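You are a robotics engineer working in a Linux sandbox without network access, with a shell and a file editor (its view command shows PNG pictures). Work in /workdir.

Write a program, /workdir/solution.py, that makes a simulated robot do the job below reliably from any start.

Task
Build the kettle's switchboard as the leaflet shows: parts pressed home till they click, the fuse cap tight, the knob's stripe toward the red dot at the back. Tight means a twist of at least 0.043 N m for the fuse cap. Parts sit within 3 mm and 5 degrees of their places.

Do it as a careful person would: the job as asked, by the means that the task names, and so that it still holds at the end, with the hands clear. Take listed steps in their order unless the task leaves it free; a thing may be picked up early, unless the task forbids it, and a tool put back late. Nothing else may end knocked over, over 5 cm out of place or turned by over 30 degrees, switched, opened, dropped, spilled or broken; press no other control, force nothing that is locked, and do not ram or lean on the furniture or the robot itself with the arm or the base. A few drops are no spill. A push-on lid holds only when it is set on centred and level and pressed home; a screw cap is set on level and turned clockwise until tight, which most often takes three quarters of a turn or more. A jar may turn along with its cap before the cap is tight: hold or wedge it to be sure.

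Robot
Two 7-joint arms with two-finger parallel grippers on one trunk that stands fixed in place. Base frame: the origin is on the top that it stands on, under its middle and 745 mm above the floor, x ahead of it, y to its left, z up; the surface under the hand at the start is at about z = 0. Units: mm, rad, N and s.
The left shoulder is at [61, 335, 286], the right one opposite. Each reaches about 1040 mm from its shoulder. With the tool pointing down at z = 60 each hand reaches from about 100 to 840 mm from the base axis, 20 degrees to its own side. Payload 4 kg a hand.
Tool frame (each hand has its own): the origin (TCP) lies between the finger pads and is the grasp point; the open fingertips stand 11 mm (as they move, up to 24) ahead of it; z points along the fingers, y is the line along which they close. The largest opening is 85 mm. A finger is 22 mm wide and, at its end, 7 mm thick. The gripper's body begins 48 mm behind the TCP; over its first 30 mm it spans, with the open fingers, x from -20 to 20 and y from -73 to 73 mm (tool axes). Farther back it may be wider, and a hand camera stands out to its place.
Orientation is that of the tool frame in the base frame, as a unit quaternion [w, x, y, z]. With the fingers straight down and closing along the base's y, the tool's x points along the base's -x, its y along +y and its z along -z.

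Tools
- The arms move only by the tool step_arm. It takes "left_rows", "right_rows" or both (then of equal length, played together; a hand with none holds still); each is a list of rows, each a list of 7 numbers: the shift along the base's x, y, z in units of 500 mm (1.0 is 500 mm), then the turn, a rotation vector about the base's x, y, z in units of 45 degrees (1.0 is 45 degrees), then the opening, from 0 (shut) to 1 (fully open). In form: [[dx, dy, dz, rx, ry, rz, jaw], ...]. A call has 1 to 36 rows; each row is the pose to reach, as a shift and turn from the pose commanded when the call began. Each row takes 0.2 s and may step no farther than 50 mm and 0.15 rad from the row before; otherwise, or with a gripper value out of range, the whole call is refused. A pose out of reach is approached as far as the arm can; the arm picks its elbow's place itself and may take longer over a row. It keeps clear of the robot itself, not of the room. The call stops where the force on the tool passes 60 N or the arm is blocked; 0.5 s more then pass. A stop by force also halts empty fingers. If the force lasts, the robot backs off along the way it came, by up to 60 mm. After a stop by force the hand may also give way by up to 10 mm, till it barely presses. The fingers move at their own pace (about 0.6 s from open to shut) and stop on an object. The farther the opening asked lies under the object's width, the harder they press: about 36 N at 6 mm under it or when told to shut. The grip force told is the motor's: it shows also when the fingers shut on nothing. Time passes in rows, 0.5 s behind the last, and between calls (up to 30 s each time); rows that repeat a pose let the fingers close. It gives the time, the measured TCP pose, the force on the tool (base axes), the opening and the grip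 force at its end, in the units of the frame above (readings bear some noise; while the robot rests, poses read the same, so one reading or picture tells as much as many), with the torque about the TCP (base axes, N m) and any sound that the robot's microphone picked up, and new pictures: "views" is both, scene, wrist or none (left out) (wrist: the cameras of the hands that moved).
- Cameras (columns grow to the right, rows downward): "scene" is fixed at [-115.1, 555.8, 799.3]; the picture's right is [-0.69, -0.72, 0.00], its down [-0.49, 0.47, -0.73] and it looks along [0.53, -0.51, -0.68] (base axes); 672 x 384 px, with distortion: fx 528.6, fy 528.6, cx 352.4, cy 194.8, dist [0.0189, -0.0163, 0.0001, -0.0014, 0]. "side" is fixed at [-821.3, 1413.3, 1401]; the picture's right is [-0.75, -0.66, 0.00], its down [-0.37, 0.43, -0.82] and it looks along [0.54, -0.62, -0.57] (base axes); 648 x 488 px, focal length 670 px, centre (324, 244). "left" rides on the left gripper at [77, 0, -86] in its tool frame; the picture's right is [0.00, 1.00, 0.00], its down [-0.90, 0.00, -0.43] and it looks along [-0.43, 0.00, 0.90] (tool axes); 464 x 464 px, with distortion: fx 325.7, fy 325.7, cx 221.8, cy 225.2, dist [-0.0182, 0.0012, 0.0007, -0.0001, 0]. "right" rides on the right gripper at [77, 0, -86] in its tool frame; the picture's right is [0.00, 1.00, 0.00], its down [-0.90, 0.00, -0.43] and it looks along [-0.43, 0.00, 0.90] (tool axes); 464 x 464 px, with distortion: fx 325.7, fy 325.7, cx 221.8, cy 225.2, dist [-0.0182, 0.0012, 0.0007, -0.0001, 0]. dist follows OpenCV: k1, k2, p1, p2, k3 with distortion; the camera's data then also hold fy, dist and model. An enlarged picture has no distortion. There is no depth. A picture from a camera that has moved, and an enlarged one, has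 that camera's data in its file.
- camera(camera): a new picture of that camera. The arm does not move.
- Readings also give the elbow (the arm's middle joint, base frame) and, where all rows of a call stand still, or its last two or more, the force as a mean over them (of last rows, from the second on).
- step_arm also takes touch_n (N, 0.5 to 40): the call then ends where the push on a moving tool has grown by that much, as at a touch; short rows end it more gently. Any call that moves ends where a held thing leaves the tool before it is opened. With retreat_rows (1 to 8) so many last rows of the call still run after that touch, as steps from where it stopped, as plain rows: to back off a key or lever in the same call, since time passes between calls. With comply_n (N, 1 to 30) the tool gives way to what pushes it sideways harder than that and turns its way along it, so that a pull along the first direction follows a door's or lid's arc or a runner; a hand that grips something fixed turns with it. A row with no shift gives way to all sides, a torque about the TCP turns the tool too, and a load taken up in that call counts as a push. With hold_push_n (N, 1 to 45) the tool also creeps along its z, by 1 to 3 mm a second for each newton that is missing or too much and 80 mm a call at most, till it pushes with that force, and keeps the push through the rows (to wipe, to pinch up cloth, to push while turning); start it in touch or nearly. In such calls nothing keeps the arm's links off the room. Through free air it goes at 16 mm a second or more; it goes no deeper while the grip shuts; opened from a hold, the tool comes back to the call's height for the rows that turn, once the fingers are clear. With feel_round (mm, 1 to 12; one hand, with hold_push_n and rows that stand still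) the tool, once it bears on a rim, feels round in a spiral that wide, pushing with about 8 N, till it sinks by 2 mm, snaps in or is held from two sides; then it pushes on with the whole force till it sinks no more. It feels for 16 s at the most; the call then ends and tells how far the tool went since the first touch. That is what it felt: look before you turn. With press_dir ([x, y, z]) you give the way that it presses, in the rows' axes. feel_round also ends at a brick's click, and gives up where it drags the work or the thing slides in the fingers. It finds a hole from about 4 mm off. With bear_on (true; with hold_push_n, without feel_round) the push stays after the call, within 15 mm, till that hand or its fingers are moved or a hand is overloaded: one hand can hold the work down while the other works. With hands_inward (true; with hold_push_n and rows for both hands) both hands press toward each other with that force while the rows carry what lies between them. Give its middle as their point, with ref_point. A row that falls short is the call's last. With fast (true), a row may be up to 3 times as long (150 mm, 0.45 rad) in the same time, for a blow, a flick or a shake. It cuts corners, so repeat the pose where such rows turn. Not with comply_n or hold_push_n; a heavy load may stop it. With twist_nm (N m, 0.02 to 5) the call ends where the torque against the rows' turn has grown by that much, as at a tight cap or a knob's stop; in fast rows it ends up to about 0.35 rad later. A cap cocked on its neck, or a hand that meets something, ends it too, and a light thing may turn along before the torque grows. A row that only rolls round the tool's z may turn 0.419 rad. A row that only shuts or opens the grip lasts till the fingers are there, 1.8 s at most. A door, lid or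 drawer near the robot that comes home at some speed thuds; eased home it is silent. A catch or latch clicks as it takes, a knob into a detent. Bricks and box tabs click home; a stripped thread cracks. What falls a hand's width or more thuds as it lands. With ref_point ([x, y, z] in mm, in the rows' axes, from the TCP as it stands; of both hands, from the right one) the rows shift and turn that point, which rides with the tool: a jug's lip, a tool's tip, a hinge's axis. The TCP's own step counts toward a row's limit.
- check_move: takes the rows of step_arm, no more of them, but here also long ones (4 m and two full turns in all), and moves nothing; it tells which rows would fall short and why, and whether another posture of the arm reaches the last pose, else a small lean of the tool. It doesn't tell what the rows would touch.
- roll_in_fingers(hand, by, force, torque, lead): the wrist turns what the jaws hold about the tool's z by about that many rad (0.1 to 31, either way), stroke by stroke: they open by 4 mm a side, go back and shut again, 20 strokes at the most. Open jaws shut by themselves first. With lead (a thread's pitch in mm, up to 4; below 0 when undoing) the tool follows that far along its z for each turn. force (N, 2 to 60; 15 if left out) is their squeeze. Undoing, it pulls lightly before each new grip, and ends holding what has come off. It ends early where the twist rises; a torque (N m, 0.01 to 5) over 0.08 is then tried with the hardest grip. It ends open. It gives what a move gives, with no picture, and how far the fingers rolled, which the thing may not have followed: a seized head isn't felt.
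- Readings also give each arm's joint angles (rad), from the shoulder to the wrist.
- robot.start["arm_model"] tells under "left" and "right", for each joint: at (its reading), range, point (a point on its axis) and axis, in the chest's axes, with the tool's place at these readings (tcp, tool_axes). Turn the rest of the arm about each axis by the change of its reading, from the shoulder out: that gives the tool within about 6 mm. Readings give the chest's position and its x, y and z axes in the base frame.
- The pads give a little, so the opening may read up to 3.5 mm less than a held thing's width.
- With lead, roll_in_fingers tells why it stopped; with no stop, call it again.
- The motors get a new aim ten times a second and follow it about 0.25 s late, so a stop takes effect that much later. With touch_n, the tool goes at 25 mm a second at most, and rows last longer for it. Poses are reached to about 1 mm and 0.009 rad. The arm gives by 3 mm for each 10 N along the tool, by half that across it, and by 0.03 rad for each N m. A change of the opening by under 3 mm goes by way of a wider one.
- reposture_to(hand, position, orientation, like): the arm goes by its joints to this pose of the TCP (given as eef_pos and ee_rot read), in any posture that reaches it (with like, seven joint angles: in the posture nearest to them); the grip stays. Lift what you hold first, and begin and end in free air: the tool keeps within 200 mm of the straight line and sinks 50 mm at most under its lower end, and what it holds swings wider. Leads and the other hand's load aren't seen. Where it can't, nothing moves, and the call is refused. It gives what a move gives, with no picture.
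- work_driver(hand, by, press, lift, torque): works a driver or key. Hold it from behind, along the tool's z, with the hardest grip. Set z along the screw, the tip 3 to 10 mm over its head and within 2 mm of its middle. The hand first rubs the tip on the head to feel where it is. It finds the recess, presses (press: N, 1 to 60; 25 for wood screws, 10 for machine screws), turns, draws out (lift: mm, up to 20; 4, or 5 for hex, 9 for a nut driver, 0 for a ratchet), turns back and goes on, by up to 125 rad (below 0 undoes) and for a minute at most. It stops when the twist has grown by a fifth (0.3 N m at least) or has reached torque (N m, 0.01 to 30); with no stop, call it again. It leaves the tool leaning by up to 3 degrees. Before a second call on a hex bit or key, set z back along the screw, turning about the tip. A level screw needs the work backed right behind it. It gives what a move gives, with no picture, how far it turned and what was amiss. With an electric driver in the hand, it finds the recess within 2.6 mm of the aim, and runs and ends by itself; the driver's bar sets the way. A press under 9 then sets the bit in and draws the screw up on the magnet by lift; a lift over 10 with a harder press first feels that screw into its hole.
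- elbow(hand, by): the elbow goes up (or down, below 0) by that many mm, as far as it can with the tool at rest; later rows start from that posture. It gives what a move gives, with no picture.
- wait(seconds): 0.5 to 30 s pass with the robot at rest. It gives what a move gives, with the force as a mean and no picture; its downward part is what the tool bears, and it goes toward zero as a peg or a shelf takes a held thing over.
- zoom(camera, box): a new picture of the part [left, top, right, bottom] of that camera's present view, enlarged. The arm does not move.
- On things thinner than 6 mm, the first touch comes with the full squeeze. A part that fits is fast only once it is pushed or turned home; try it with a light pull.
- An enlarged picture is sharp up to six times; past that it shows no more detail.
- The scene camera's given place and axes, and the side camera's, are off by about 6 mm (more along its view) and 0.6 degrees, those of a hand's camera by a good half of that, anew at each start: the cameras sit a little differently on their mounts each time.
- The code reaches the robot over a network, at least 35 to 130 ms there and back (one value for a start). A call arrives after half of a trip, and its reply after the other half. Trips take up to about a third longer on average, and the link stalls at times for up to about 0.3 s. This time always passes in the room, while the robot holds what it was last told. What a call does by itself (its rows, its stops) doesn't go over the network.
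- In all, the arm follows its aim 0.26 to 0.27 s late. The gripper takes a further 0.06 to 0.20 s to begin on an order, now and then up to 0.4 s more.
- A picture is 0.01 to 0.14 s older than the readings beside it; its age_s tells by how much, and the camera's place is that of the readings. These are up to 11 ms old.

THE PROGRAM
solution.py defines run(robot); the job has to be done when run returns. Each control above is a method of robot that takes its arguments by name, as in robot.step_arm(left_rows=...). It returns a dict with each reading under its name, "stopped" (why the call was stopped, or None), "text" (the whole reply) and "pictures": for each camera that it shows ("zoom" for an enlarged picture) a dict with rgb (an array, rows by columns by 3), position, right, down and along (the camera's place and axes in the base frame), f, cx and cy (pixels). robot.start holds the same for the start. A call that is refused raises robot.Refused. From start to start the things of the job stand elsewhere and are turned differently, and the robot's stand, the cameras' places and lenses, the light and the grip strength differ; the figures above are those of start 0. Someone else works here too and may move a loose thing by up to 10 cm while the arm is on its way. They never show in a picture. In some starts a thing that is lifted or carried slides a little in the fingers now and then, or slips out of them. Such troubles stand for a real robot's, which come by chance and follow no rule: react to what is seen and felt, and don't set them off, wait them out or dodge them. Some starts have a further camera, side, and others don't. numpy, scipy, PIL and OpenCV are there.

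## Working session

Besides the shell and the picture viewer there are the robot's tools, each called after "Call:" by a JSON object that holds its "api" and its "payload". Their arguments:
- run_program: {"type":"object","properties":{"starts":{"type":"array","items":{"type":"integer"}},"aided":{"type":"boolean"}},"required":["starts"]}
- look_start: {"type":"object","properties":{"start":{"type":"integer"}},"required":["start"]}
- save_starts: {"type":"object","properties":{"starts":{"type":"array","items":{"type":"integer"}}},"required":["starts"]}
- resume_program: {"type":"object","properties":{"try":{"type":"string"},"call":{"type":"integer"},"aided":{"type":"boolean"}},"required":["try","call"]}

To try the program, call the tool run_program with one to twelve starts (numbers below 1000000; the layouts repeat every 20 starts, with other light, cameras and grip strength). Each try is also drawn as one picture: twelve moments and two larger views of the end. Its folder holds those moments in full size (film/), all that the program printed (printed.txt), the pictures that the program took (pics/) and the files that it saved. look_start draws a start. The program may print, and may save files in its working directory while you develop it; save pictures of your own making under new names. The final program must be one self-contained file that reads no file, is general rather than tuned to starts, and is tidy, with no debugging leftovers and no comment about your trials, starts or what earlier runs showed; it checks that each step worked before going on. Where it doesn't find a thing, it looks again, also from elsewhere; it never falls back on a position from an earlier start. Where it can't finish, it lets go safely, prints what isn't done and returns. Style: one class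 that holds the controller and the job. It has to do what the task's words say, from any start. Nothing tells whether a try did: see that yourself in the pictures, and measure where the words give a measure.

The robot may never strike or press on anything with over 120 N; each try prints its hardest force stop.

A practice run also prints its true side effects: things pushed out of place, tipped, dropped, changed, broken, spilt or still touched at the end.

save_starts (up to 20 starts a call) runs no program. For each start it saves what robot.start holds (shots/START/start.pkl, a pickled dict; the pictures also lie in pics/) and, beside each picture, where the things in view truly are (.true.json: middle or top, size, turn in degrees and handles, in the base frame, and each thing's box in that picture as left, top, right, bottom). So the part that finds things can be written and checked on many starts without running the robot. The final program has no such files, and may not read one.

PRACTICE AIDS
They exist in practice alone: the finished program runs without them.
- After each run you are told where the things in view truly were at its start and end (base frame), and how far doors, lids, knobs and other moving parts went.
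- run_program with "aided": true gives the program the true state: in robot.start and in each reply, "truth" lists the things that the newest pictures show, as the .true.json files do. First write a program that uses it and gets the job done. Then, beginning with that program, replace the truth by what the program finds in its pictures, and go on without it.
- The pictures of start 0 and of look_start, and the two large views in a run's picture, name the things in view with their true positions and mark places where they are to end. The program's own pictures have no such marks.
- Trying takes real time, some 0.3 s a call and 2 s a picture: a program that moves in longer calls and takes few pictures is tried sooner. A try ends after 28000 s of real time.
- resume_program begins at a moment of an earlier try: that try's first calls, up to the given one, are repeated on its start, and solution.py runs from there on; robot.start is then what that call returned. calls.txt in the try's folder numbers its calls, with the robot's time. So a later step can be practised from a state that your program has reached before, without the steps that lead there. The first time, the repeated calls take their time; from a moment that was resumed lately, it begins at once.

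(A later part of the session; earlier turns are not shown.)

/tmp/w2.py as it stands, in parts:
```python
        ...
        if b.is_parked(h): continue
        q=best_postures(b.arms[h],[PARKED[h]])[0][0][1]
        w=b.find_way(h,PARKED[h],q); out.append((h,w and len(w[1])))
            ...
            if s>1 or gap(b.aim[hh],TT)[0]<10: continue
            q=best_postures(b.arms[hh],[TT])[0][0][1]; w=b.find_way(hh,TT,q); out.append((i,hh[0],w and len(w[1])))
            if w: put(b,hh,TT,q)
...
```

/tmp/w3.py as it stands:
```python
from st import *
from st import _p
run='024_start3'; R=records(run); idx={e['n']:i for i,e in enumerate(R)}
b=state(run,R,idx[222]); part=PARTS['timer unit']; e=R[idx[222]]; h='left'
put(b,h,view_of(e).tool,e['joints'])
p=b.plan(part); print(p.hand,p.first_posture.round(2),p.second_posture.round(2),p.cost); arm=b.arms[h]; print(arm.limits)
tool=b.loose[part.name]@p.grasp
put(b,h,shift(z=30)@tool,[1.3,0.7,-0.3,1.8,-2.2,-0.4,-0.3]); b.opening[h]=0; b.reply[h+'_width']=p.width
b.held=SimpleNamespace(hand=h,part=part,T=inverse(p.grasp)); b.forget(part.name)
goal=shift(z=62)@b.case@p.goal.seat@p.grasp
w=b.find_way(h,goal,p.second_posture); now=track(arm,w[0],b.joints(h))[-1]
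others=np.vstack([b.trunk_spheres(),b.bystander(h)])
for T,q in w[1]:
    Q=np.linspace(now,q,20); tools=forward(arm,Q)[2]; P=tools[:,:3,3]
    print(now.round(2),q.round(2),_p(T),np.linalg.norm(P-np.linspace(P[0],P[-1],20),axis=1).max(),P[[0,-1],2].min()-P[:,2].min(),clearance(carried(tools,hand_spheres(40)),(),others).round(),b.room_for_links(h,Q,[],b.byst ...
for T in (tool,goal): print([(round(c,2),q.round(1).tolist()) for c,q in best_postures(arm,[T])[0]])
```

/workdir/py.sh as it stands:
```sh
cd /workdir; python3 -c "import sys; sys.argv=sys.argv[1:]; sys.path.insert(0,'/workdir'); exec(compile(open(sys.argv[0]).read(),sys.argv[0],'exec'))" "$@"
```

```bash
cd /workdir && cat src/y3_plan.py src/y4_job.py
```

```text
    # ------------------------------------------------------------ choosing a hand and a grip

    def free_spots(self, part, near):
        """A few flat places with room around them, within easy reach and not far from a point."""
        heights = height_map(self.things(but=[part.name]))
        spots = np.array([(x, y, 0.0) for x in range(200, 500, 12) for y in range(-400, 360, 12)])
        levels = height_under(heights, spots[:, None] + ring(66, 0, sides=12))
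        spots[:, 2] = levels[:, 0]
        tall = [(planes, corners) for planes, corners in self.obstacles(but=[part.name]) if corners[:, 2].max() > BOARD_TOP + 1]
        room = clearance(np.c_[spots + 10 * EZ, np.full(len(spots), 35)][:, None], tall)
        merit = room - 0.03 * np.linalg.norm(spots - near, axis=1) - 0.3 * np.maximum(0, spots[:, 0] - self.leaflet[0, 3] + 130)
        chosen = []
        for i in np.argsort(-merit):
            if len(chosen) < 3 and room[i] > 3 and np.ptp(levels[i]) < 1 and all(np.linalg.norm(spots[i] - spot) > 90 for spot in chosen):
                chosen.append(spots[i])
        return chosen

    def destinations(self, part, T, solids):
        """Where a part that lies at T may be taken: its seat, or a place for a new grip."""
        for seat in seats(part):
            yield SimpleNamespace(T=shift(z=part.release) @ self.case @ seat, seat=seat, cost=0, weight=2.5,
                                  steepest=20 if part.stand is None else 50)
        room_to_right = {}
        for place, cost in () if part is FRAME else resting_places(part, T, self.free_spots(part, T[:3, 3])):
            tools = righting_tools(part, place)
            key = (*np.round(tools[0, :2, 3] / 30), *np.round(place[:3, 2], 1))
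            if key not in room_to_right:
                room_to_right[key] = tilt(place) < 45 or clearance(carried(tools, PALM), solids, self.trunk_spheres()).max() > 22
            if room_to_right[key]:
                yield SimpleNamespace(T=shift(z=0.6) @ place, seat=None, cost=cost, weight=0.6, steepest=STEEPEST)

    def reach(self, hand, tool, solids):
        """For either bend of the wrist the easiest posture in which an arm backs off from work at a tool pose, and its cost."""
        arm, bystander, found = self.arms[hand], self.parked_spheres[other_hand(hand)], {}
        if clearance(carried([tool, tool @ shift(z=-BACK_OFF), shift(z=120) @ tool], PALM), (), bystander).min() > 30:
            for posture, cost in best_postures(arm, tool)[:5]:
                Q = None if bend(posture) in found else track(arm, [shift(z=20) @ tool, tool @ shift(z=-BACK_OFF)], posture)
                if Q is not None and self.room_for_links(hand, np.vstack([posture, Q]), solids, bystander).min() > 12:
                    found[bend(posture)] = Q[-1], cost
        return found

    def plan(self, part):
        """The hand, the grip and the destination that bring a loose part on at the least cost."""
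        T, solids, trunk = self.loose[part.name], self.obstacles(but=[part.name]), self.trunk_spheres() + (0, 0, 0, BODY_MARGIN)
        destinations, options, postures = list(self.destinations(part, T, solids)), [], {}
        for hold in holds_for(part, T):
            hold.spheres = working_spheres(hold.width)
            hold.costs += cramp(T @ hold.tools, hold.spheres, solids, trunk) + 0.6 * (slant(T @ hold.tools[0]) / 45) ** 2
            for goal in destinations if np.isfinite(hold.costs).any() else ():
                lean = slant(goal.T @ hold.tools[0])
                if lean < goal.steepest:
                    options.append((hold.costs.min() + goal.cost + goal.weight * (lean / 45) ** 2, hold, goal))

        def postures_for(hand, tool):
            key = (hand, *np.round(tool[:3, :3] * 20).flat, *np.round(tool[:3, 3] / 12))
            if key not in postures:
                postures[key] = self.reach(hand, tool, solids)
            return postures[key]

        best = SimpleNamespace(cost=np.inf)
        for least, hold, goal in sorted(options, key=lambda option: option[0]):
            if least > best.cost - 0.3:
                break
            costs = least - hold.costs.min() + hold.costs + cramp(goal.T @ hold.tools, hold.spheres, solids, trunk)
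            grasp = hold.tools[costs.argmin()]
            for hand in HANDS:
                cost = costs.min() + 0.1 * self.is_parked(hand) + 1.5 * sum(
                    failed == hand and np.less(gap(tool, T @ grasp), (40, 25)).all() for failed, tool in self.failures)
                for side, (first, strain) in postures_for(hand, T @ grasp).items() if cost < best.cost else ():
                    if cost + strain < best.cost and side in postures_for(hand, goal.T @ grasp):
                        second, further = postures_for(hand, goal.T @ grasp)[side]
                        total = cost + strain + further + 0.04 * np.abs(first - second).sum()
                        if total < best.cost:
                            best = SimpleNamespace(cost=total, part=part, hand=hand, grasp=grasp, width=hold.width, goal=goal,
                                                   first_posture=first, second_posture=second)
        if np.isinf(best.cost):
            self.forget(part.name)
            raise RuntimeError("no hand can get at it")
        best.spare = next((spare for spare in (18, 14, 10) if cramp((T @ best.grasp)[None], working_spheres(best.width, spare + 4),
                                                                   solids, trunk)[0] < np.inf), SPARE)
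        return best

    # ------------------------------------------------------------ picking and placing

    def feel_way(self, hand, goal, force=6, slow=12.0):
        """Move straight to a goal, slowly over the last stretch; False where something is touched before."""
        path = glide(self.aim[hand], goal, stride=1.5)
        fast = max(0, len(path) - int(slow / 1.5))
        return self.follow(hand, path[:fast][::-3][::-1] + path[fast:], touch_n=force)

    def check_hold(self):
        held, width = self.held, self.width(self.held.hand)
        if width < 1.5:
            self.last_seen[held.part.name], self.held = self.measured(held.hand) @ held.T, None
            raise RuntimeError("it has left the fingers")
        if abs(width - held.width) > 4.5:
            held.width = width
            raise RuntimeError("it has turned in the fingers")

    def pick(self, plan):
        """Take a part up as planned; False if it turns out to lie differently."""
        part, hand = plan.part, plan.hand
        self.failures.append((hand, self.loose[part.name] @ plan.grasp))
        self.opening[hand] = min(85.0, plan.width + plan.spare)
        if not self.go(hand, self.loose[part.name] @ plan.grasp @ shift(z=-BACK_OFF), plan.first_posture):
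            raise RuntimeError("the way to it is barred")
        found = self.look_at_part(hand, part, self.loose[part.name])
        if not found.plausible:
            self.failures.pop()
            self.forget(part.name)
            raise RuntimeError("it is no longer where it was")
        away, turned = gap(found.T @ plan.grasp, self.loose[part.name] @ plan.grasp)
        self.loose[part.name], tool = found.T, found.T @ plan.grasp
        room = clearance(carried(tool, working_spheres(plan.width)), self.obstacles(but=[part.name]))
        if away > 8 or turned > 12 or room < 0.5:
            self.failures.pop()
            return False
        self.move(hand, tool @ shift(z=-0.6 * BACK_OFF), stride=12)
        if not self.feel_way(hand, tool):
            self.forget(part.name)
            raise RuntimeError("the fingers met something")
        self.grip(hand, 0)
        self.forget(part.name)
        if abs(self.width(hand) - plan.width) > min(4.5, 0.75 * plan.width):
            self.grip(hand, plan.width + plan.spare)
            raise RuntimeError("the fingers did not close on it as they should")
        miss = inverse(self.measured(hand)) @ tool
        in_hand = twist([0, rotvec(miss)[1], 0, miss[0, 3], 0, miss[2, 3]]) @ inverse(plan.grasp)
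        self.held = SimpleNamespace(hand=hand, part=part, T=in_hand, width=plan.width, sure=tilt(found.T) < 0.5)
        self.move(hand, shift(z=30) @ self.aim[hand], stride=8)
        self.check_hold()
        return True

    def carry(self, goal, posture=None):
        """Bring the held part to a pose."""
        held = self.held
        for _ in range(2):
            arrived = self.travel(held.hand, goal @ inverse(held.T), posture)
            self.check_hold()
            if arrived:
                return
        raise RuntimeError("the way with it is barred")

    def sight_held(self, views):
        """Measure how the part lies in the fingers."""
        held, screens = self.held, surroundings(self.things()).screens
        tool = self.measured(held.hand)
        T, has_slipped = fit_in_hand(held, tool, views, screens)
        if edge_support(held.part.shape, T, views, 0.4, screens)[0] < 0.25:
            raise RuntimeError("it cannot be made out in the fingers")
        held.T, held.sure = inverse(tool) @ T, held.sure and not has_slipped

    def sight_case(self, views):
        """Measure where the case is, past whatever the hand holds."""
        shape, held = assembly(*self.built), self.held
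        screens = moved_planes(self.measured(held.hand) @ held.T, held.part.shape.planes) if held else ()
        case, support = best_fit(shape, [self.case], views, (2.5, 1.5, 1, 0.7, 0.5), LEVEL, screens)
        if support < 0.4:
            case, support = best_fit(shape, [case, *around(self.case, 4)], views, (6, 4, 2.5, 1.5, 1, 0.5), LEVEL, screens)
        if support > 0.25:
            self.case = case
        return support > 0.25

    def let_go(self):
        """Open the fingers a little and note where the part was left."""
        held, self.held = self.held, None
        self.loose[held.part.name] = self.measured(held.hand) @ held.T
        self.grip(held.hand, held.width + SPARE)

    def back_off(self, hand):
        self.move(hand, self.aim[hand] @ shift(z=-BACK_OFF), stride=12)

    def put_down(self, place, posture=None):
        """Set the held part down in a pose."""
        held = self.held
        self.carry(shift(z=35) @ place, posture)
        self.sight_held([self.look(held.hand, apply(shift(z=35) @ place, held.part.shape.middle), 1.6 * held.part.shape.size.max())])
        self.move(held.hand, shift(z=20) @ place @ inverse(held.T), stride=10)
        self.feel_way(held.hand, shift(z=-1.5) @ place @ inverse(held.T), force=4)
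        self.check_hold()
        self.let_go()
        self.back_off(held.hand)

    def lay_aside(self):
        """Set the held part down on a free spot, turned as it is; failing that, lower it as far as there is room."""
        held, hand, part = self.held, self.held.hand, self.held.part
        T = self.measured(hand) @ held.T
        self.move(hand, shift(z=float(np.clip(CASE_TOP + 45 - T[2, 3], 0, 60))) @ self.aim[hand], stride=8)
        turned = T if tilt(T) > 25 else leaning(T[:3, 2], EZ) @ T
        if part is FRAME:
            places = sorted((self.board @ FRAME_REST @ seat for seat in seats(FRAME)), key=lambda place: gap(place, T)[1])
        else:
            spots, solids = self.free_spots(part, T[:3, 3]), self.obstacles()
            places = [set_on(part, spot, turn(EZ, yaw) @ turned) for yaw in (0, 45, -45, 90, -90) for spot in spots]
            places.sort(key=lambda place: clearance(carried(place @ inverse(held.T), PALM), solids, self.trunk_spheres()) < 15)
        for place in places[:8]:
            if self.travel(hand, shift(z=30) @ place @ inverse(held.T)):
                self.feel_way(hand, shift(z=-6) @ place @ inverse(held.T), force=4, slow=24)
                break
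        else:
            path = glide(self.aim[hand], shift(z=-self.aim[hand][2, 3]) @ self.aim[hand], stride=4)
            room = clearance(carried(path, PALM), self.obstacles(), self.trunk_spheres())
            self.follow(hand, path[:np.argmax(np.r_[room, 0] < 10)], touch_n=4)
        self.let_go()
        self.forget(part.name)

    def recover(self):
        """After a mishap: set down what is held and lift the hands clear."""
        if self.held:
            self.lay_aside()
        for hand in HANDS:
            if self.aim[hand][2, 3] < 125:
                self.back_off(hand)

    # ------------------------------------------------------------ fitting

    def insert(self, plan):
        """Bring the held part into its guide and leave it there."""
        held, part, hand = self.held, plan.part, plan.hand

        def over(height):
            return shift(z=height) @ self.case @ plan.goal.seat @ inverse(held.T)

        def height():
            return (self.measured(hand) @ held.T - self.case @ part.seat)[2, 3]

        def sight(close):
            self.check_hold()
            views = [self.look(hand)]
            if close:
                for end in (-95, 0, 95) if part is FRAME else (0,):
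                    point = apply(self.measured(hand) @ held.T, part.shape.middle + end * EX)
                    if in_picture(views[0], project(views[0], point)[0], -40):
                        views.append(self.look(hand, point, 80))
            self.sight_held(views[-1:] if part is not FRAME else views)
            if not self.sight_case(views):
                self.recover()
                self.find_case()
                raise RuntimeError("the case was not where it had been")

        hover = 42 - part.seat[2, 3]
        self.carry(shift(z=hover) @ self.case @ plan.goal.seat, plan.second_posture)
        sight(False)
        self.move(hand, over(hover - 3), stride=10)
        self.feel_way(hand, over(part.entry + 4), slow=0)
        nudges = [(0, 0), (0, 0), (1, 0), (-1, 0), (0, 1), (0, -1), *((step, 0) for step in (2, -2, 3, -3) if part is FUSE)]
        for along, across in np.array(nudges) * (0.6 if part is FRAME else 1.2):
            sight(True)
            closing = self.aim[hand][:3, 1]
            aside = shift(*along * np.cross(closing, EZ) + across * closing)
            self.move(hand, aside @ over(part.entry + 2.5), stride=3)
            self.feel_way(hand, aside @ over(part.release), force=5, slow=30)
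            self.check_hold()
            if height() < part.entry - 2.5:
                if height() > part.release + 1.5:
                    self.move(hand, shift(z=part.release - height()) @ self.aim[hand], stride=1.5)
                self.let_go()
                return
            if abs(height() - part.entry) < 2.5:
                held.T = inverse(self.measured(hand)) @ shift(z=part.entry - height()) @ self.measured(hand) @ held.T
                held.sure = True
            self.move(hand, shift(z=part.entry + 4 - height()) @ self.aim[hand], stride=3)
        raise RuntimeError("it does not enter its place")

    def stand_over(self, part, height, opening):
        """Bring a hand upright over a part's seat, its fingertips at this height of the part; gives the hand and its pose."""
        tools = [self.case @ part.seat @ turn(EZ, angle) @ shift(z=height + tip_depth(opening)) @ DOWN
                 for angle in range(0, 360, 30 if part.is_round else 180)]
        hand, tool = min(itertools.product(HANDS, tools), key=lambda way: sum(gap(self.aim[way[0]], way[1])))
        away, turned = gap(self.aim[hand], tool)
        if away < 60 and turned < 30:
            self.move(hand, raised(self.aim[hand], tool[2, 3]), stride=8)
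            self.opening[hand] = opening
            self.move(hand, tool, stride=15, rest=1)
            return hand, tool
        for hand in HANDS:
            if self.aim[hand][2, 3] < 160:
                self.back_off(hand)
        solids = self.obstacles()
        ways = [(cost + 0.3 * self.is_parked(hand), hand, tool, posture) for hand in HANDS for tool in tools[::1 + 2 * part.is_round]
                for posture, cost in self.reach(hand, shift(z=10) @ tool, solids).values()]
        for _, hand, tool, posture in sorted(ways, key=lambda way: way[0]):
            self.opening[hand] = opening
            if self.go(hand, shift(z=25) @ tool, posture) and self.move(hand, tool, stride=12):
                return hand, tool
        raise RuntimeError("no hand gets over its place")

    def press(self, part, heard):
        """Press a part that sits in its guide home with the fingertips, which also feel its height; gives the hand."""
        opening, top, force = part.press
        lead = min(part.entry, part.release + 6) + 3
        hand, tool = self.stand_over(part, top + lead, opening)
        for push in (force, min(1.5 * force, 40)):
            overrun = max(4, push / 3.3)
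            self.feel_way(hand, shift(z=-lead - overrun) @ tool, force=push, slow=lead / 2 + overrun)
            proud = self.measured(hand)[2, 3] - tool[2, 3] + lead
            self.move(hand, tool, stride=8)
            clicked = [sound for sound in self.sounds[heard:] if sound in ("snap", "click", "pop")][-1:] not in ([], ["pop"])
            if abs(proud) < 1.6 and (clicked or not part.clicks):
                return hand
        if abs(proud) < 1.6:
            print(f"The {part.name} sits at its depth, but no click was heard.")
            return hand
        self.forget(part.name)
        raise RuntimeError("it does not go home")

    def roll(self, hand, by):
        """Turn the cap in the fingers along its thread: by how much they rolled, and whether its twist stopped them."""
        self.order("roll_in_fingers", hand=hand, by=by, force=15, torque=CAP_TORQUE, lead=float(np.copysign(CAP_PITCH, by)))
        self.aim[hand], self.opening[hand] = self.measured(hand), self.width(hand)
        rolled = re.search(r"fingers rolled: -?([\d.]+)", self.reply["text"])
        return float(rolled[1]) if rolled else 0.0, "twist" in (self.reply["stopped"] or "")

    def screw(self, part):
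        """Turn the cap that sits on its neck till it is tight; one that jams early is undone and started again."""
        thread = (self.loose[part.name] - self.case @ part.seat)[2, 3] / CAP_PITCH * 2 * np.pi
        lead, opening, turned = part.band[1] + part.entry - 8, part.shape.size[0] + 12, 0.0
        hand, tool = self.stand_over(part, 11 + lead, opening)
        if not self.feel_way(hand, shift(z=-lead) @ tool):
            self.forget(part.name)
            raise RuntimeError("the fingers met something")
        for _ in range(4):
            rolled, stiff = self.roll(hand, 16)
            turned += rolled
            if stiff and (turned > 5 or thread < 7):
                return
            if stiff:
                self.roll(hand, -turned - 3)
                self.grip(hand, opening)
                turned = 0.0
        self.forget(part.name)
        raise RuntimeError("it does not get tight")

    def turn_straight(self, part):
        """Turn the knob on its shaft till its stripe points the right way, and lift it so that its catch can take again."""
        T, width = self.loose[part.name], part.shape.size[0]
        lead = part.band[1] - 4
        hand, tool = self.stand_over(part, (T - self.case @ part.seat)[2, 3] + 8 + lead, width + 10)
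        tool = shift(z=-lead) @ tool
        if self.feel_way(hand, tool):
            self.grip(hand, width - 4)
            self.move(hand, tool @ turn(EZ, misturn(part, inverse(self.case) @ T)), twist_nm=0.15)
            self.move(hand, shift(z=4) @ self.aim[hand], stride=2)
            self.grip(hand, width + 10)

    def in_guide(self, part):
        T = inverse(self.case) @ self.loose[part.name]
        offset = (T - part.seat)[:3, 3]
        return (np.linalg.norm(offset[:2]) < 3.5 and offset[2] < part.entry - 1 and tilt(T) < 10
                and (part.is_round or abs(misturn(part, T)) < 30))

    def advance(self, part, heard):
        """Take the next step with a part; True once it is in its place."""
        if part.name not in self.loose:
            self.search(part)
        if not self.in_guide(part):
            plan = self.plan(part)
            if not self.pick(plan):
                return False
            if plan.goal.seat is None:
                self.put_down(plan.goal.T, plan.second_posture)
                return False
            self.insert(plan)
        if part is CAP:
            self.screw(part)
        elif part is KNOB and abs(misturn(part, inverse(self.case) @ self.loose[part.name])) > 3:
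            self.turn_straight(part)
        return self.confirm(self.press(part, heard), part)

    def confirm(self, hand, part):
        """See whether a part sits in its place, the right way round."""
        self.forget(part.name)
        self.move(hand, shift(z=15) @ self.aim[hand], stride=15)
        self.sight_case([self.look(hand)])
        seat = self.case @ part.seat
        views = [self.look(hand, apply(seat, part.shape.middle), 1.3 * part.shape.size.max() + 30)]
        guesses = [T for T in lookalikes(part, seat) if tilt(T) < 1][:None if part.folds == 1 else 1]
        found = self.fit_in_place(part, guesses, views)
        if not found.plausible or gap(found.T, seat)[0] > 2.5:
            raise RuntimeError("it is not seen in its place")
        if abs(misturn(part, inverse(self.case) @ found.T)) > 3.5:
            self.loose[part.name] = found.T
            return False
        self.built.append(part.name)
        return True

    def fit(self, part):
        heard, self.failures = len(self.sounds), []
        for _ in range(12):
            try:
                if self.advance(part, heard):
                    return
            except self.troubles as trouble:
                print(f"Trouble with the {part.name}: {trouble}.")
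                self.recover()
        raise RuntimeError(f"the {part.name} could not be fitted")

    def build(self):
        try:
            self.survey()
            for part in PARTS.values():
                self.fit(part)
            print("The switchboard is built.")
        except self.troubles as trouble:
            print(f"Stopped: {trouble}. Not done: {', '.join(name for name in PARTS if name not in self.built)}.")
        with contextlib.suppress(*self.troubles):
            self.recover()
        for hand in HANDS * 2:
            self.park(hand)


def run(robot):
    Builder(robot).build()
```

```bash
cd /workdir && sed -n 1,30p src/d_arm.py; cat dev2/log.py dev2/d2.py st.py
```

```text
# ---------------------------------------------------------------- arm kinematics

HANDS = ("left", "right")
DOWN = pose(np.diag([-1.0, 1.0, -1.0]))
CAMERA_PLACE = np.array([77.0, 0.0, -86.0])
CAMERA_IN_TOOL = pose(np.array([[0, 1, 0], [-0.9027, 0, -0.4303], [-0.4303, 0, 0.9027]]).T, CAMERA_PLACE)
ELBOW_UP = np.array([0.0, 0.5, 0.0, 1.7, 0.0, 0.9, 0.0])


def other_hand(hand):
    return HANDS[1 - HANDS.index(hand)]


def make_arm(model, chest):
    return SimpleNamespace(at=np.array(model["at"]), limits=np.array(model["range"]).T,
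                           points=apply(chest, model["point"]), axes=unit(np.array(model["axis"]) @ chest[:3, :3].T),
                           tool=chest @ pose(np.array(model["tool_axes"]).T, model["tcp"]))


def forward(arm, Q):
    """Joint places, joint axes and tool poses for rows of joint angles."""
    R, t = np.tile(np.eye(3), (len(Q), 1, 1)), np.zeros((len(Q), 3))
    places, axes = [], []
    for point, axis, angle in zip(arm.points, arm.axes, (Q - arm.at).T):
        places.append(R @ point + t)
        axes.append(R @ axis)
        K = np.cross(np.eye(3), axis)
        R = R @ (np.eye(3) + np.sin(angle)[:, None, None] * K + (1 - np.cos(angle))[:, None, None] * (K @ K))
        t = places[-1] - R @ point
    tools = np.tile(np.eye(4), (len(Q), 1, 1))

import time as _time, pickle as _pickle, sys as _sys
_f=open('log.txt','w'); _t0=_time.time(); _nv=[0]; _vf=open('views.pkl','wb')
def note(*a):
    _f.write(' '.join(map(str,a))+'\n'); _f.flush()
np.set_printoptions(precision=2,suppress=True,linewidth=200)
_order=Builder.order
def _logged(self,control,**a):
    c0=_time.process_time(); cpu=c0-getattr(self,'_cpu',c0)
    f=_sys._getframe(1); names=[]
    while f and len(names)<6: names.append(f.f_code.co_name); f=f.f_back
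    who='<'.join([n for n in names if n not in('follow','move','<genexpr>','<module>','run')][:2])
    try: ok=_order(self,control,**a)
    except Exception as e:
        note('REFUSED',control,who,str(e)[:300]); raise
    r=self.reply; self._n=getattr(self,'_n',0)+1
    h=a.get('hand') or a.get('camera') or ('left' if 'left_rows' in a else 'right')
    extra={k:v for k,v in a.items() if k not in('left_rows','right_rows','hand','camera','position','orientation','like')}
    rows=len(a.get(h+'_rows',[]))
    txt=' | '.join(l for l in r['text'].split('\n') if l and not l.startswith(('left_','right_','chest','time_s','head pan')) and 'joints allow' not in l) if control!='zoom' else ''
    if control=='zoom': note(f"#{self._n} t={r['time_s']} cpu={cpu:.1f} zoom {h} v{_nv[0]} {who}")
    else: note(f"#{self._n} t={r['time_s']} cpu={cpu:.1f} {control[:4]} {h} {rows} {who} {extra or ''} p={r[h+'_eef_pos']} F={r[h+'_force']} M={r[h+'_torque']} w={r[h+'_width']} q={np.round(r[h+'_joint angles'],1).tolist()} {txt[:260]}")
    self._cpu=_time.process_time()
    return ok
def _depth():
    n=0; f=_sys._getframe()
    while f: n+=1; f=f.f_back
    return n-1
Builder.order=_logged
_look=Builder.look
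class _Tap:
    def __init__(self,robot): self._r=robot; self.last=None
    def __getattr__(self,n): return getattr(self._r,n)
    def zoom(self,**a):
        self.last=self._r.zoom(**a); return self.last
_init=Builder.__init__
def _init2(self,robot): _init(self,_Tap(robot))
Builder.__init__=_init2
def _looked(self,hand,point=None,size=None,pixels=None):
    c0=_time.process_time(); cpu=c0-getattr(self,'_cpu',c0)
    v=_look(self,hand,point,size,pixels); self._n=getattr(self,'_n',0)+1
    p=dict(self.robot.last['pictures']['zoom']); self.truth=self.robot.last.get('truth')
    note(f"#{self._n} cpu={cpu:.1f} zoom {hand} v{_nv[0]} {_sys._getframe(1).f_code.co_name} {point if point is None else np.round(point)} {size}"); self._cpu=_time.process_time()
    _nv[0]+=1; _pickle.dump(dict(pic=p,pixels=pixels,board=self.board,leaflet=self.leaflet,joints=self.joints(hand),sure=self.held and self.held.sure,hand=hand,tcp=self.measured(hand)[:3,3],mount=self.mount[hand],truth=self.truth,point=point,size=size,who=_sys._getframe(1).f_code.co_name,
        depth=np.minimum(v.robot_depth,6e4).astype(np.uint16)[::2,::2].copy(),width=self.width(hand),time=self.reply['time_s'],n=self._n,case=self.case,loose=dict(self.loose),built=list(self.built),held=self.held and (self.held.part.name,self.held.T)),_vf); _vf.flush()
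    return v
Builder.look=_looked
def dump():
    import resource
    note('real',round(_time.time()-_t0),'rss',resource.getrusage(0).ru_maxrss//1024)
_print=print
def print(*a):
    note('PRINT',*a); _print(*a); e=_sys.exc_info()[1]
    if e is not None and type(e) is not RuntimeError and a[0]!='dev limit':
        import traceback; note(traceback.format_exc())
def _wrap(name,show):
    f=getattr(Builder,name)
    def g(self,*a,**k):
        r=f(self,*a,**k)
        try: note('>>',name,show(self,r,*a,**k))
        except Exception as e: note('>>',name,'?',repr(e))
        return r
    setattr(Builder,name,g)
def _p(T): return f"{np.round(T[:3,3],1).tolist()} tilt {tilt(T):.1f} yaw {np.degrees(np.arctan2(T[1,0],T[0,0])):.1f}"
def _t(T): return f"{np.round(T[:3,3],2).tolist()} r{np.round(np.degrees(rotvec(T)),1).tolist()}"
_wrap('survey',lambda b,r: f"board {_p(b.board)} case {_p(b.case)} leaflet {_p(b.leaflet)}")
_wrap('search',lambda b,r,part: part.name+' '+'; '.join(f"{n} {_p(T)}" for n,T in b.loose.items()))
_wrap('plan',lambda b,r,part: f"{part.name} {r.hand} cost {r.cost:.2f} w {r.width:.0f} spare {r.spare} grasp {_t(r.grasp@DOWN)} slant {slant(b.loose[part.name]@r.grasp):.0f} {'seat' if r.goal.seat is not None else 'rest'} {_p(r.goal.T)}")
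_wrap('look_at_part',lambda b,r,h,part,T: f"{part.name} sup {r.support:.2f} col {r.colour:.2f} {_p(r.T)} moved {np.round(gap(r.T,T),1)}")
_wrap('sight_held',lambda b,r,v: f"{_t(DOWN@b.held.T)} sure {b.held.sure} at {_p(b.measured(b.held.hand)@b.held.T)}")
_wrap('sight_case',lambda b,r,v: f"{r} {np.round(b.case[:3,3],2)} {np.degrees(np.arctan2(b.case[1,0],b.case[0,0])):.2f}")
_wrap('fit',lambda b,r,part: f"========== {part.name} done")
_wrap('fit_in_place',lambda b,r,part,places,v: f"{part.name} sup {r.support:.2f} col {r.colour:.2f} {_p(inverse(places[0])@r.T)}")
_wrap('confirm',lambda b,r,h,part: r)
_fw=Builder.find_way
def _fw2(self,hand,goal,posture,roundabout=False):
    r=_fw(self,hand,goal,posture,roundabout)
    if r is None or r[1]: note('>> find_way',hand,'NONE' if r is None else f"swings {len(r[1])}",_p(self.aim[hand]),'->',_p(goal))
    if r is None:
        d={k:v for k,v in self.__dict__.items() if k not in('robot','troubles','lenses','reply','held')}; d['reply']={k:v for k,v in self.reply.items() if k!='pictures'}
        _pickle.dump((d,self.held and (self.held.part.name,self.held.T,self.held.hand),hand,goal,posture),open(f'way{self._n}.pkl','wb'))
    return r
Builder.find_way=_fw2
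_reckon=Builder.reckon
def _reck(self,hand,path,arrived):
    r=_reckon(self,hand,path,arrived); M=self.measured(hand); A=path[-1] if arrived else r
    _f.seek(_f.tell()-1); note(f" e={np.round(M[:3,3]-A[:3,3],1).tolist()}"); return r
Builder.reckon=_reck
class _Enough(Exception): pass
_advance=Builder.advance
def _adv(self,part,heard):
    if self.reply['time_s']>LIMIT or len(self.failures)>6: raise _Enough()
    self._tries=getattr(self,'_tries',{}); self._tries[part.name]=self._tries.get(part.name,0)+1
    if self._tries[part.name]>8: raise _Enough()
    return _advance(self,part,heard)
Builder.advance=_adv
LIMIT=1500
def run(robot):
    try: Builder(robot).build()
    except _Enough: print('dev limit')
    except BaseException:
        import traceback; note(traceback.format_exc()); raise
    finally: dump()
from dbg import *
import lib,re
def state(run,R,v):
    s=int(run.split('start')[1]); st=pickle.load(open(f'/workdir/shots/{s%20}/start.pkl','rb'))
    b=Builder(SimpleNamespace(start=st,Refused=ValueError))
    l=[x for x in open(f'/workdir/runs/{run}/log.txt') if x.startswith('>> survey')][0]
    P=[shift(*eval(a))@turn(EZ,float(y)) for a,y in re.findall(r'(\[.*?\]) tilt \S+ yaw (\S+)',l)]
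    e=R[v]; b.board,b.leaflet=P[0],P[2]; b.case=e['case']; b.loose=dict(e['loose']); b.built=list(e['built'])
    b.reply=dict(st)
    for h in HANDS: put(b,h,PARKED[h])
    return b
def put(b,h,T,q=None):
    q=best_postures(b.arms[h],T)[0][0] if q is None else solve_joints(b.arms[h],T[None],np.array(q)[None],8)[0][0]
    x,y,z,w=Rotation.from_matrix(T[:3,:3]).as_quat()
    b.reply.update({h+'_eef_pos':T[:3,3].tolist(),h+'_ee_rot':[w,x,y,z],h+'_joint angles':q.tolist()}); b.aim[h]=T
def _p(T): return f"{np.round(T[:3,3]).tolist()} tilt {tilt(T):.0f} yaw {np.degrees(np.arctan2(T[1,0],T[0,0])):.0f}"
```

```bash
cd /workdir && sed -i 's/best_postures(b.arms\[h\],\[PARKED\[h\]\])\[0\]\[0\]\[1\]/best_postures(b.arms[h],PARKED[h])[0][0]/; s/best_postures(b.arms\[hh\],\[TT\])\[0\]\[0\]\[1\]/best_postures(b.arms[hh],TT)[0][0]/' /tmp/w2.py && sed -i 's/for c,q in best_postures(arm,\[T\])\[0\]/for q,c in best_postures(arm,T)/' /tmp/w3.py && cat dbg.py | head -20; nproc; free -g; (sh py.sh /tmp/p1.py > /tmp/p1.out 2>&1 &) ; sh py.sh /tmp/w3.py; cat /tmp/p1.out
```

```text
import sys,pickle,glob,time
src=''.join(open(f).read()+'\n\n' for f in sorted(glob.glob('/workdir/src/[a-x]*.py')))+''.join(open(f).read() for f in sorted(glob.glob('/workdir/src/y*.py')))
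open('/workdir/lib.py','w').write(src)
sys.path.insert(0,'/workdir')
from lib import *
from mont import mont
np.set_printoptions(precision=3,suppress=True,linewidth=170)
def overlay(view,items,k=2,gain=1.3,label=None):
    im=cv2.resize((255*(view.tone[:,:,::-1]/255.)**(1/gain)).astype(np.uint8),None,fx=k,fy=k,interpolation=cv2.INTER_CUBIC)
    for shape,T in items:
        idx,rim=seen_edges(shape,T,view)
        uv,_=project(view,apply(T,shape.points[idx]))
        for p in uv: cv2.circle(im,(int(((p[0]+.5)*k-.5)*16),int(((p[1]+.5)*k-.5)*16)),int(8*k+8),(255,0,255),-1,cv2.LINE_AA,4)
    if label: cv2.putText(im,label,(4,int(28*k)),0,.9*k,(0,255,255),int(2*k))
    return im
def records(run):
    out=[]
    with open(f'/workdir/runs/{run}/views.pkl','rb') as f:
        while True:
            try: x=pickle.load(f)
2
               total        used        free      shared  buff/cache   available
Mem:               3           0           3           0           0           3
Swap:              0           0           0
left [ 1.16  0.71 -0.49  1.86  1.15  0.51  2.65] [ 0.98  0.71  0.09  1.44 -0.3   0.81 -2.3 ] 1.2667229010646877
[[-3.054 -2.199 -3.054  0.035 -3.054 -2.042 -3.054]
 [ 3.054  2.199  3.054  2.531  3.054  2.042  3.054]]Traceback (most recent call last):
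  File "<string>", line 1, in <module>
    import sys; sys.argv=sys.argv[1:]; sys.path.insert(0,'/workdir'); exec(compile(open(sys.argv[0]).read(),sys.argv[0],'exec'))
                                                                      ~~~~^^^^^^^^^^^^^^^^^^^^^^^^^^^^^^^^^^^^^^^^^^^^^^^^^^^^^^
  File "/tmp/w3.py", line 11, in <module>
    w=b.find_way(h,goal,p.second_posture); now=track(arm,w[0],b.joints(h))[-1]
                                                         ~^^^
TypeError: 'NoneType' object is not subscriptable
```

```bash
cd /workdir && cat src/c1_pictures.py src/c2_find.py | cut -c1-200 | head -330
```

```text
# ---------------------------------------------------------------- pictures

def make_view(picture, hand, tcp, mount, pixels=None):
    """A hand camera's picture, reduced to so many pixels across, with the tool's pose and the camera's."""
    u, _, vt = np.linalg.svd(np.c_[picture["right"], picture["down"], picture["along"]])
    tool = pose(u @ vt @ CAMERA_IN_TOOL[:3, :3].T, tcp)
    tone = np.array(picture["rgb"], np.float32)
    scale = min(1.0, (pixels or np.inf) / tone.shape[1])
    tone = cv2.GaussianBlur(cv2.resize(tone, None, fx=scale, fy=scale, interpolation=cv2.INTER_AREA), (0, 0), 0.8)
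    return SimpleNamespace(tone=tone, hand=hand, tool=tool, T=tool @ mount, f=scale * float(picture["f"]),
                           centre=scale * (np.array([picture["cx"], picture["cy"]]) + 0.5) - 0.5,
                           size=np.array(tone.shape[1::-1]), robot_depth=np.full(tone.shape[:2], 1e4, np.float32))


def project(view, points):
    local = (np.asarray(points, float) - view.T[:3, 3]) @ view.T[:3, :3]
    depth = np.maximum(local[..., 2:], 1.0)
    return view.centre + view.f * local[..., :2] / depth, depth[..., 0]


def sight_lines(view, pixels):
    pixels = np.asarray(pixels, float)
    local = np.concatenate([(pixels - view.centre) / view.f, np.ones(pixels.shape[:-1] + (1,))], -1)
    return unit(local @ view.T[:3, :3].T)


def on_level(view, pixels, z):
    rays = sight_lines(view, pixels)
    return view.T[:3, 3] + rays * ((z - view.T[2, 3]) / np.minimum(rays[..., 2:], -0.05))


def in_picture(view, pixels, margin=2):
    return ((pixels >= margin) & (pixels <= view.size - 1 - margin)).all(-1)


def sample(image, pixels):
    grid = np.ascontiguousarray(pixels, np.float32).reshape(len(pixels), -1, 2)
    values = cv2.remap(image, grid, None, cv2.INTER_LINEAR, borderMode=cv2.BORDER_REPLICATE)
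    return values.reshape(pixels.shape[:-1] + image.shape[2:])


def mask_robot(view, spheres, margin):
    """Note for each pixel how near the camera the robot's own body is."""
    view.robot_depth[max(0, int(view.centre[1] + 0.58 * view.f)):] = 0
    local = (spheres[:, :3] - view.T[:3, 3]) @ view.T[:3, :3]
    for centre, radius in sorted(zip(local, spheres[:, 3] * 1.06 + margin), key=lambda item: -item[0][2]):
        distance = np.linalg.norm(centre)
        if distance > 1.2 * radius:
            side = unit(np.cross(centre, EX + 0.3 * EY))
            rim = centre + ring(2 * radius * distance / np.sqrt(distance ** 2 - radius ** 2), 0, sides=12)[:, :2] @ [
                side, np.cross(unit(centre), side)]
            if rim[:, 2].min() > 5:
                pixels = np.clip(view.centre + view.f * rim[:, :2] / rim[:, 2:], -2e4, 2e4)
                cv2.fillConvexPoly(view.robot_depth, np.round(pixels).astype(np.int32), float(centre[2] - radius))


def in_sight(view, points, screens=()):
    pixels, depth = project(view, points)
    column, row = np.clip(np.round(pixels), 0, view.size - 1).astype(int).T
    return (in_picture(view, pixels, 3) & (depth < view.robot_depth[row, column])
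            & ~hidden(points, view.T[:3, 3], screens, 0.0))


def facing_edges(shape, eye):
    """The edge samples that show from the eye (in the shape's axes), and how plain each should be."""
    rays = eye - shape.points
    first, second = (rays * shape.first).sum(1) > 0, (rays * shape.second).sum(1) > 0
    index = np.flatnonzero(np.where(shape.rounded, first ^ second, first | second))
    index = index[~hidden(shape.points[index], eye, shape.planes)]
    return index, np.where((first ^ second)[index] | shape.mark[index], 1.0, 0.4)


def seen_edges(shape, T, view, screens=()):
    index, plain = facing_edges(shape, apply(inverse(T), view.T[:3, 3]))
    keep = in_sight(view, apply(T, shape.points[index]), screens)
    return index[keep], plain[keep]


def match_edges(shape, T, view, index, reach):
    """Look across each predicted edge, up to reach mm, for the likeliest edge in the picture."""
    world = apply(T, shape.points[index])
    pixels, depth = project(view, world)
    along = project(view, world + 0.1 * shape.tangents[index] @ T[:3, :3].T)[0] - pixels
    scale = view.f / np.median(depth)
    weight = shape.length[index] * np.minimum(1, np.linalg.norm(along, axis=1) / (0.1 * scale))
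    along = unit(along)
    across = along[:, ::-1] * (-1, 1)
    span = int(np.ceil(reach * scale)) + 2
    steps = np.arange(-span - 1, span + 2)
    grid = (pixels[:, None, None] + steps[:, None, None] * across[:, None, None]
            + np.array([-1.5, 0, 1.5])[:, None] * along[:, None, None])
    tone = sample(view.tone, grid)
    profile = tone.mean(2)
    slope = np.linalg.norm(profile[:, 2:] - profile[:, :-2], axis=2) / 2
    drift = np.linalg.norm(tone[:, 1:-1, 2] - tone[:, 1:-1, 0], axis=2) / 3
    inner = slope[:, 1:-1]
    peak = (inner >= slope[:, :-2]) & (inner > slope[:, 2:]) & (drift[:, 1:-1] < 0.7 * inner)
    contrast = inner ** 2 * 64 / (profile[:, 2:-2].mean(2) + 6)
    strength = peak * contrast / (contrast + 25)
    best = (strength * np.exp(-0.5 * (steps[2:-2] / (0.6 * span)) ** 2)).argmax(1)
    rows = np.arange(len(best))
    before, at, after = (slope[rows, best + k] for k in range(3))
    offset = steps[2:-2][best] + np.clip(0.5 * (before - after) / np.minimum(before - 2 * at + after, -1e-6), -0.5, 0.5)
    return SimpleNamespace(world=world, pixels=pixels, across=across, offset=offset, depth=depth, scale=scale,
                           strength=strength[rows, best], weight=weight, index=index)


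FREE, RESTING = (0.02,) * 6, (0.15, 0.15, 0.15, 0.02, 0.02, 1.5)
LEVEL, SLIDING = (1e3, 1e3, 0.02, 0.02, 0.02, 1e3), (1e3, 1e3, 1e3, 0.02, 0.02, 1e3)


def fit_pose(shape, T, views, reaches=(3, 2, 1.2, 0.8, 0.5), stiffness=FREE, screens=(), axes=np.eye(3), start=None):
    """Move a shape till its edges lie on those in the views; stiffness holds back its turn and shift in these axes."""
    start = T if start is None else start
    spring = np.kron(np.eye(2), axes) * np.array(stiffness, float) * (20, 20, 20, 1, 1, 1)
    spring = spring @ spring.T
    for reach in reaches:
        middle = apply(T, shape.middle)
        slopes, errors, weights = [], [], []
        for view in views:
            index, plain = seen_edges(shape, T, view, screens)
            if len(index) > 2:
                m = match_edges(shape, T, view, index, reach)
                slant = ((m.pixels - view.centre) * m.across).sum(1) / view.f
                push = np.c_[m.across, -slant] @ view.T[:3, :3].T
                slopes.append(np.c_[np.cross(m.world - middle, push), push])
                errors.append(m.offset * m.depth / view.f)
                weights.append(m.strength * m.weight * np.sqrt(plain) * min(1, m.scale / 4))
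        if not slopes:
            break
        J, error, weight = np.vstack(slopes), np.concatenate(errors), np.concatenate(weights)
        gone = np.r_[rotvec(T[:3, :3] @ start[:3, :3].T), middle - apply(start, shape.middle)]
        step = np.zeros(6)
        for width in (0.6, 0.4, 0.25, 0.2):
            w = weight / (1 + ((error - J @ step) / (width * reach)) ** 2) ** 2
            step = np.linalg.solve(J.T @ (J * w[:, None]) + spring + np.diag((40, 40, 40, 0.1, 0.1, 0.1)),
                                   J.T @ (w * error) - spring @ gone)
        T = about(middle, twist(step)) @ T
    return T


def edge_support(shape, T, views, tolerance=0.35, screens=(), upright=1.0):
    """The share of the predicted edges that the views confirm, and their length; upright weighs those that run down the picture."""
    found = total = 0.0
    for view in views:
        index, plain = seen_edges(shape, T, view, screens)
        if len(index) > 2:
            m = match_edges(shape, T, view, index, tolerance)
            weight = m.weight * plain * (m.across ** 2 @ (upright, 1))
            found += (weight * m.strength * np.exp(-0.5 * (m.offset / max(tolerance * m.scale, 0.8)) ** 2)).sum()
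            total += weight.sum()
    return found / (total + 1e-6), total


def best_fit(shape, guesses, views, reaches, stiffness=FREE, screens=()):
    """Of the fits from several guesses the one that the views confirm best, and how well."""
    fits = [fit_pose(shape, T, views, reaches[:3], stiffness, screens) for T in guesses]
    T = max(fits, key=lambda T: edge_support(shape, T, views, reaches[2], screens)[0])
    T = fit_pose(shape, T, views, reaches[2:], stiffness, screens)
    return T, edge_support(shape, T, views, reaches[-1], screens)[0]


def around(T, step):
    return [shift(step * i, step * k) @ T for i, k in ((0, 0), (1, 1), (1, -1), (-1, 1), (-1, -1))]


def calibrate(views, mounts, case):
    """The cameras' mounts and the pose of the case that agree with all these views of it."""
    seen = []
    for view in views:
        T, support = best_fit(CASE, around(case, 5), [view], (8, 5, 3, 2, 1.2, 0.8, 0.6), (8, 8, 0.1, 0.02, 0.02, 0.1))
        index, plain = seen_edges(CASE, T, view)
        if support > 0.3 and len(index) > 100:
            seen.append((view, match_edges(CASE, T, view, index, 0.6), np.sqrt(plain)))

    def unpack(p):
        return ({hand: mounts[hand] @ twist(p[6 * i:6 * i + 6] / (100, 100, 100, 1, 1, 1)) for i, hand in enumerate(HANDS)},
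                case @ shift(*p[12:14]) @ turn(EZ, p[14]))

    def errors(p):
        new_mounts, new_case = unpack(p)
        parts = [0.02 * p]
        for view, m, plain in seen:
            moved = SimpleNamespace(T=view.tool @ new_mounts[view.hand], f=view.f, centre=view.centre)
            miss = ((project(moved, apply(new_case, CASE.points[m.index]))[0] - m.pixels) * m.across).sum(1) - m.offset
            parts.append(miss / m.scale * plain * np.sqrt(m.strength * m.weight / 3))
        return np.concatenate(parts)

    rough = least_squares(errors, np.zeros(15)).x
    return *unpack(least_squares(errors, rough, loss="soft_l1", f_scale=0.2).x), [view.hand for view, _, _ in seen]
# ---------------------------------------------------------------- finding things by their colours and edges

# colour: share, then the means and the spreads of log red / green, log green / blue and log brightness, against the mat's
PALETTE = {
    "black": ((.35, .28, -.14, -.15, .03, .04, .35), (.25, .09, .07, -1.45, .1, .08, .3), (.2, .5, .32, -1.15, .08, .13, .28),
              (.2, .28, -.01, -1.05, .08, .07, .4)),
    "white": ((.7, .28, -.13, .95, .03, .04, .16), (.15, .29, -.07, .65, .03, .04, .2), (.15, .3, 0, .05, .07, .07, .45)),
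    "grey": ((.8, .255, -.16, .5, .025, .035, .2), (.2, .26, -.05, -.35, .08, .07, .4)),
    "red": ((.4, 1.37, -.03, -.14, .12, .05, .2), (.3, 1.05, -.12, .27, .15, .04, .2), (.2, 1.4, .14, -.75, .25, .1, .25),
            (.1, .65, -.16, .65, .2, .04, .2)),
    "orange": ((.4, .78, .64, .17, .06, .17, .3), (.4, .85, 1.17, 0, .05, .33, .3), (.15, .64, .25, .55, .07, .14, .15),
               (.05, .4, -.1, .9, .1, .1, .15)),
    "green": ((.45, -.11, .32, .2, .04, .06, .22), (.35, -.09, .4, -.26, .09, .07, .25), (.2, 0, .2, .36, .07, .08, .28)),
    "steel": ((.5, .31, 0, 0, .05, .06, .35), (.4, .29, -.08, .5, .04, .05, .35), (.1, .15, 0, .1, .08, .05, .3)),
    "gold": ((.45, .43, .38, .43, .025, .08, .18), (.25, .39, .22, .6, .025, .09, .18), (.2, .42, .53, -.5, .07, .15, .25),
             (.1, .31, .03, .7, .05, .2, .4)),
    "brown": ((.4, .65, .4, -.7, .04, .09, .33), (.35, .59, .23, -.4, .05, .08, .25), (.25, .48, .03, .06, .06, .08, .26)),
    "mat": ((.85, 0, 0, 0, .03, .03, .18), (.15, .01, .03, -.42, .035, .035, .2)),
    "wood": ((.45, .49, .25, .33, .03, .05, .16), (.35, .46, .19, .52, .03, .06, .16), (.15, .52, .3, .05, .035, .045, .24),
             (.05, .53, .32, -.35, .04, .05, .2), (.04, .15, .08, .05, .08, .04, .25), (.04, .33, .15, .15, .08, .05, .3))}
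SHADES = (np.arange(-0.4, 1.9, 0.02), np.arange(-0.5, 1.7, 0.025), np.arange(-2.0, 1.5, 0.1))
VIEW_DIRECTIONS = spread_directions(150)
ORIENTATIONS = np.array([turn(EZ, yaw) @ leaning(up, EZ) for up in (EZ, -EZ, EX, -EX, EY, -EY, *spread_directions(60))
                         for yaw in range(0, 360, 18)])


def colour_table():
    """How well each colour explains each shade, from 0 to 1; and how surely the shade is that of a part."""
    density = np.zeros((len(COLOURS), *map(len, SHADES)), np.float32)
    for colour, lumps in PALETTE.items():
        for share, *lump in lumps:
            bells = [np.exp(-0.5 * ((axis - mean) / spread) ** 2) / spread for axis, mean, spread in zip(SHADES, lump, lump[3:])]
            density[COLOURS.index(colour)] += share * np.einsum("i,j,k->ijk", *bells)
    density = density.reshape(len(COLOURS), -1)
    parts, ground = density[:COLOURS.index("gold")].max(0), density[COLOURS.index("mat"):].max(0)
    fits = (density + 0.01) / (density + 0.03 + np.maximum(0.03 * density.max(0), 0.4 * (ground - density)))
    mat, wood = fits[COLOURS.index("mat")].copy(), fits[COLOURS.index("wood")]
    fits[COLOURS.index("mat")], fits[COLOURS.index("print")] = (1 + mat - wood) / 2, 0.8 - 0.8 * np.maximum(mat, wood)
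    fits[COLOURS.index("any")] = 0.6
    return fits, parts / (parts + 3 * ground + 0.1)


FITS, FOREGROUND = colour_table()


def mat_colour(view):
    pixels = view.tone[view.robot_depth > 500]
    red, green, blue = pixels.T
    pixels = pixels[(green > 1.04 * red) & (green > 1.1 * blue) & (green > 25)]
    return np.median(pixels, 0) if len(pixels) > 8000 else None


def read_shades(view, mat):
    logs = np.log(view.tone + 6) - np.log(mat + 6).astype(np.float32)
    features = (logs[..., 0] - logs[..., 1], logs[..., 1] - logs[..., 2], logs.mean(2))
    view.shade = np.ravel_multi_index([np.round((feature - axis[0]) / (axis[1] - axis[0])).astype(int)
                                       for feature, axis in zip(features, SHADES)], [*map(len, SHADES)], mode="clip").astype(np.int32)
    view.unexplained, view.slants = view.robot_depth > 5000, None


def edge_nearness(view):
    """For each of six slants how near each pixel is to an edge of that slant, from 0 to 255."""
    if view.slants is None:
        coarse = min(1.0, 1.8 * view.T[2, 3] / view.f)
        root = np.sqrt(cv2.resize(view.tone, None, fx=coarse, fy=coarse, interpolation=cv2.INTER_AREA) + 6)
        right, down = cv2.Sobel(root, -1, 1, 0), cv2.Sobel(root, -1, 0, 1)
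        slopes = [np.linalg.norm(right * np.cos(a) + down * np.sin(a), axis=2) for a in np.arange(6, dtype=np.float32) * np.pi / 6]
        sharp = [np.maximum(0, slopes[k - 3] - 1.5 * slopes[k]) ** 2 for k in range(6)]
        view.slants = np.uint8([cv2.resize(cv2.GaussianBlur(255 * s / (s + 4), (0, 0), 1.2), view.size) for s in sharp])
    return view.slants


def silhouette(view, points, grow):
    """The pixels that a convex solid, grown by so many mm, covers."""
    mask = np.zeros(view.shade.shape, np.uint8)
    pixels, depth = project(view, points)
    hull = cv2.convexHull(np.clip(np.round(pixels), -2e4, 2e4).astype(np.int32))
    cv2.fillConvexPoly(mask, hull, 1)
    cv2.polylines(mask, [hull], True, 1, int(np.clip(2 * grow * view.f / np.median(depth), 1, 80)))
    return mask > 0


def explain(view, things, grow=2.5):
    """Mark the pixels that the robot and the known things (by name: shape and pose) account for."""
    view.unexplained = view.robot_depth > 5000
    for name, (shape, T) in things.items():
        if in_picture(view, project(view, apply(T, shape.points))[0], -60).any() or name in ("case", "leaflet"):
            pieces = {"leaflet": [(LEAFLET_ROOM, "any")], "board": [piece for piece in shape.solids if piece[1] == "any"],
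                      "case": shape.solids + [(points, "any") for points, _, _ in shape.marks]}.get(name, shape.solids)
            for points, colour in pieces:
                covered = silhouette(view, apply(T, points), grow)
                if name == "case" and colour != "any":
                    covered[covered] = FITS[COLOURS.index(colour)][view.shade[covered]] > 0.2
                view.unexplained &= ~covered


def find_spots(view, board, level=20.0):
    """Patches in a part's colours that nothing known explains: their place, size and area in each colour."""
    scale = view.f / np.linalg.norm(on_level(view, view.size / 2, level) - view.T[:3, 3])
    brush = np.ones((max(3, 2 * int(1.5 * scale) + 1),) * 2, np.uint8)
    mask = ((FOREGROUND[view.shade] > 0.5) & view.unexplained).astype(np.uint8)
    mask = cv2.morphologyEx(cv2.morphologyEx(mask, cv2.MORPH_OPEN, brush), cv2.MORPH_CLOSE, brush)
    count, labels = cv2.connectedComponents(mask)
    rim = cv2.dilate(np.pad(view.robot_depth < 5000, 1, constant_values=True).astype(np.uint8), brush)[1:-1, 1:-1]
    spots = []
    for label in range(1, count):
        rows, columns = np.nonzero(labels == label)
        places = on_level(view, np.c_[columns, rows], level)
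        middle = on_level(view, (columns.mean(), rows.mean()), level)
        pixel_area = (project(view, middle)[1] / view.f) ** 2
        size = 2 * np.linalg.norm(places - middle, axis=1).max()
        on_board = apply(inverse(board), middle)[:2]
        if len(rows) * pixel_area > 50 and size < 190 and (TABLE_TOP[0] < on_board).all() and (on_board < TABLE_TOP[1]).all():
            areas = (FITS[:, view.shade[rows, columns]] > 0.6).sum(1) * pixel_area
            spots.append(SimpleNamespace(point=middle, size=size, view=view, area=len(rows) * pixel_area, areas=areas,
                                         ray=unit(middle - view.T[:3, 3]), whole=not rim[rows, columns].any()))
    return spots


def height_map(things):
    """The height of whatever lies under a place, in cells of 3 mm."""
    heights = np.zeros((500, 700), np.float32)
    solids = [apply(T, points) for name, (shape, T) in things.items() if name != "leaflet" for points, _ in shape.solids]
    for points in sorted(solids, key=lambda points: points[:, 2].max()):
        hull = cv2.convexHull(np.round(points[:, 1::-1] / 3 + (350, 100)).astype(np.int32))
        cv2.fillConvexPoly(heights, hull, float(points[:, 2].max()))
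    return heights


def height_under(heights, points):
    cells = np.clip(np.round(points[..., :2] / 3 + (100, 350)).astype(int), 0, np.array(heights.shape) - 1)
    return heights[cells[..., 0], cells[..., 1]]


def lift_needed(shape, poses, heights):
    """How far each of the poses has to rise to rest on what lies under it."""
    points = np.vstack([shape.corners[::1 + len(shape.corners) // 40], shape.skin[::1 + len(shape.skin) // 60]])
    world = points @ poses[:, :3, :3].transpose(0, 2, 1) + poses[:, None, :3, 3]
    return (height_under(heights, world) - world[..., 2]).max(1)
```

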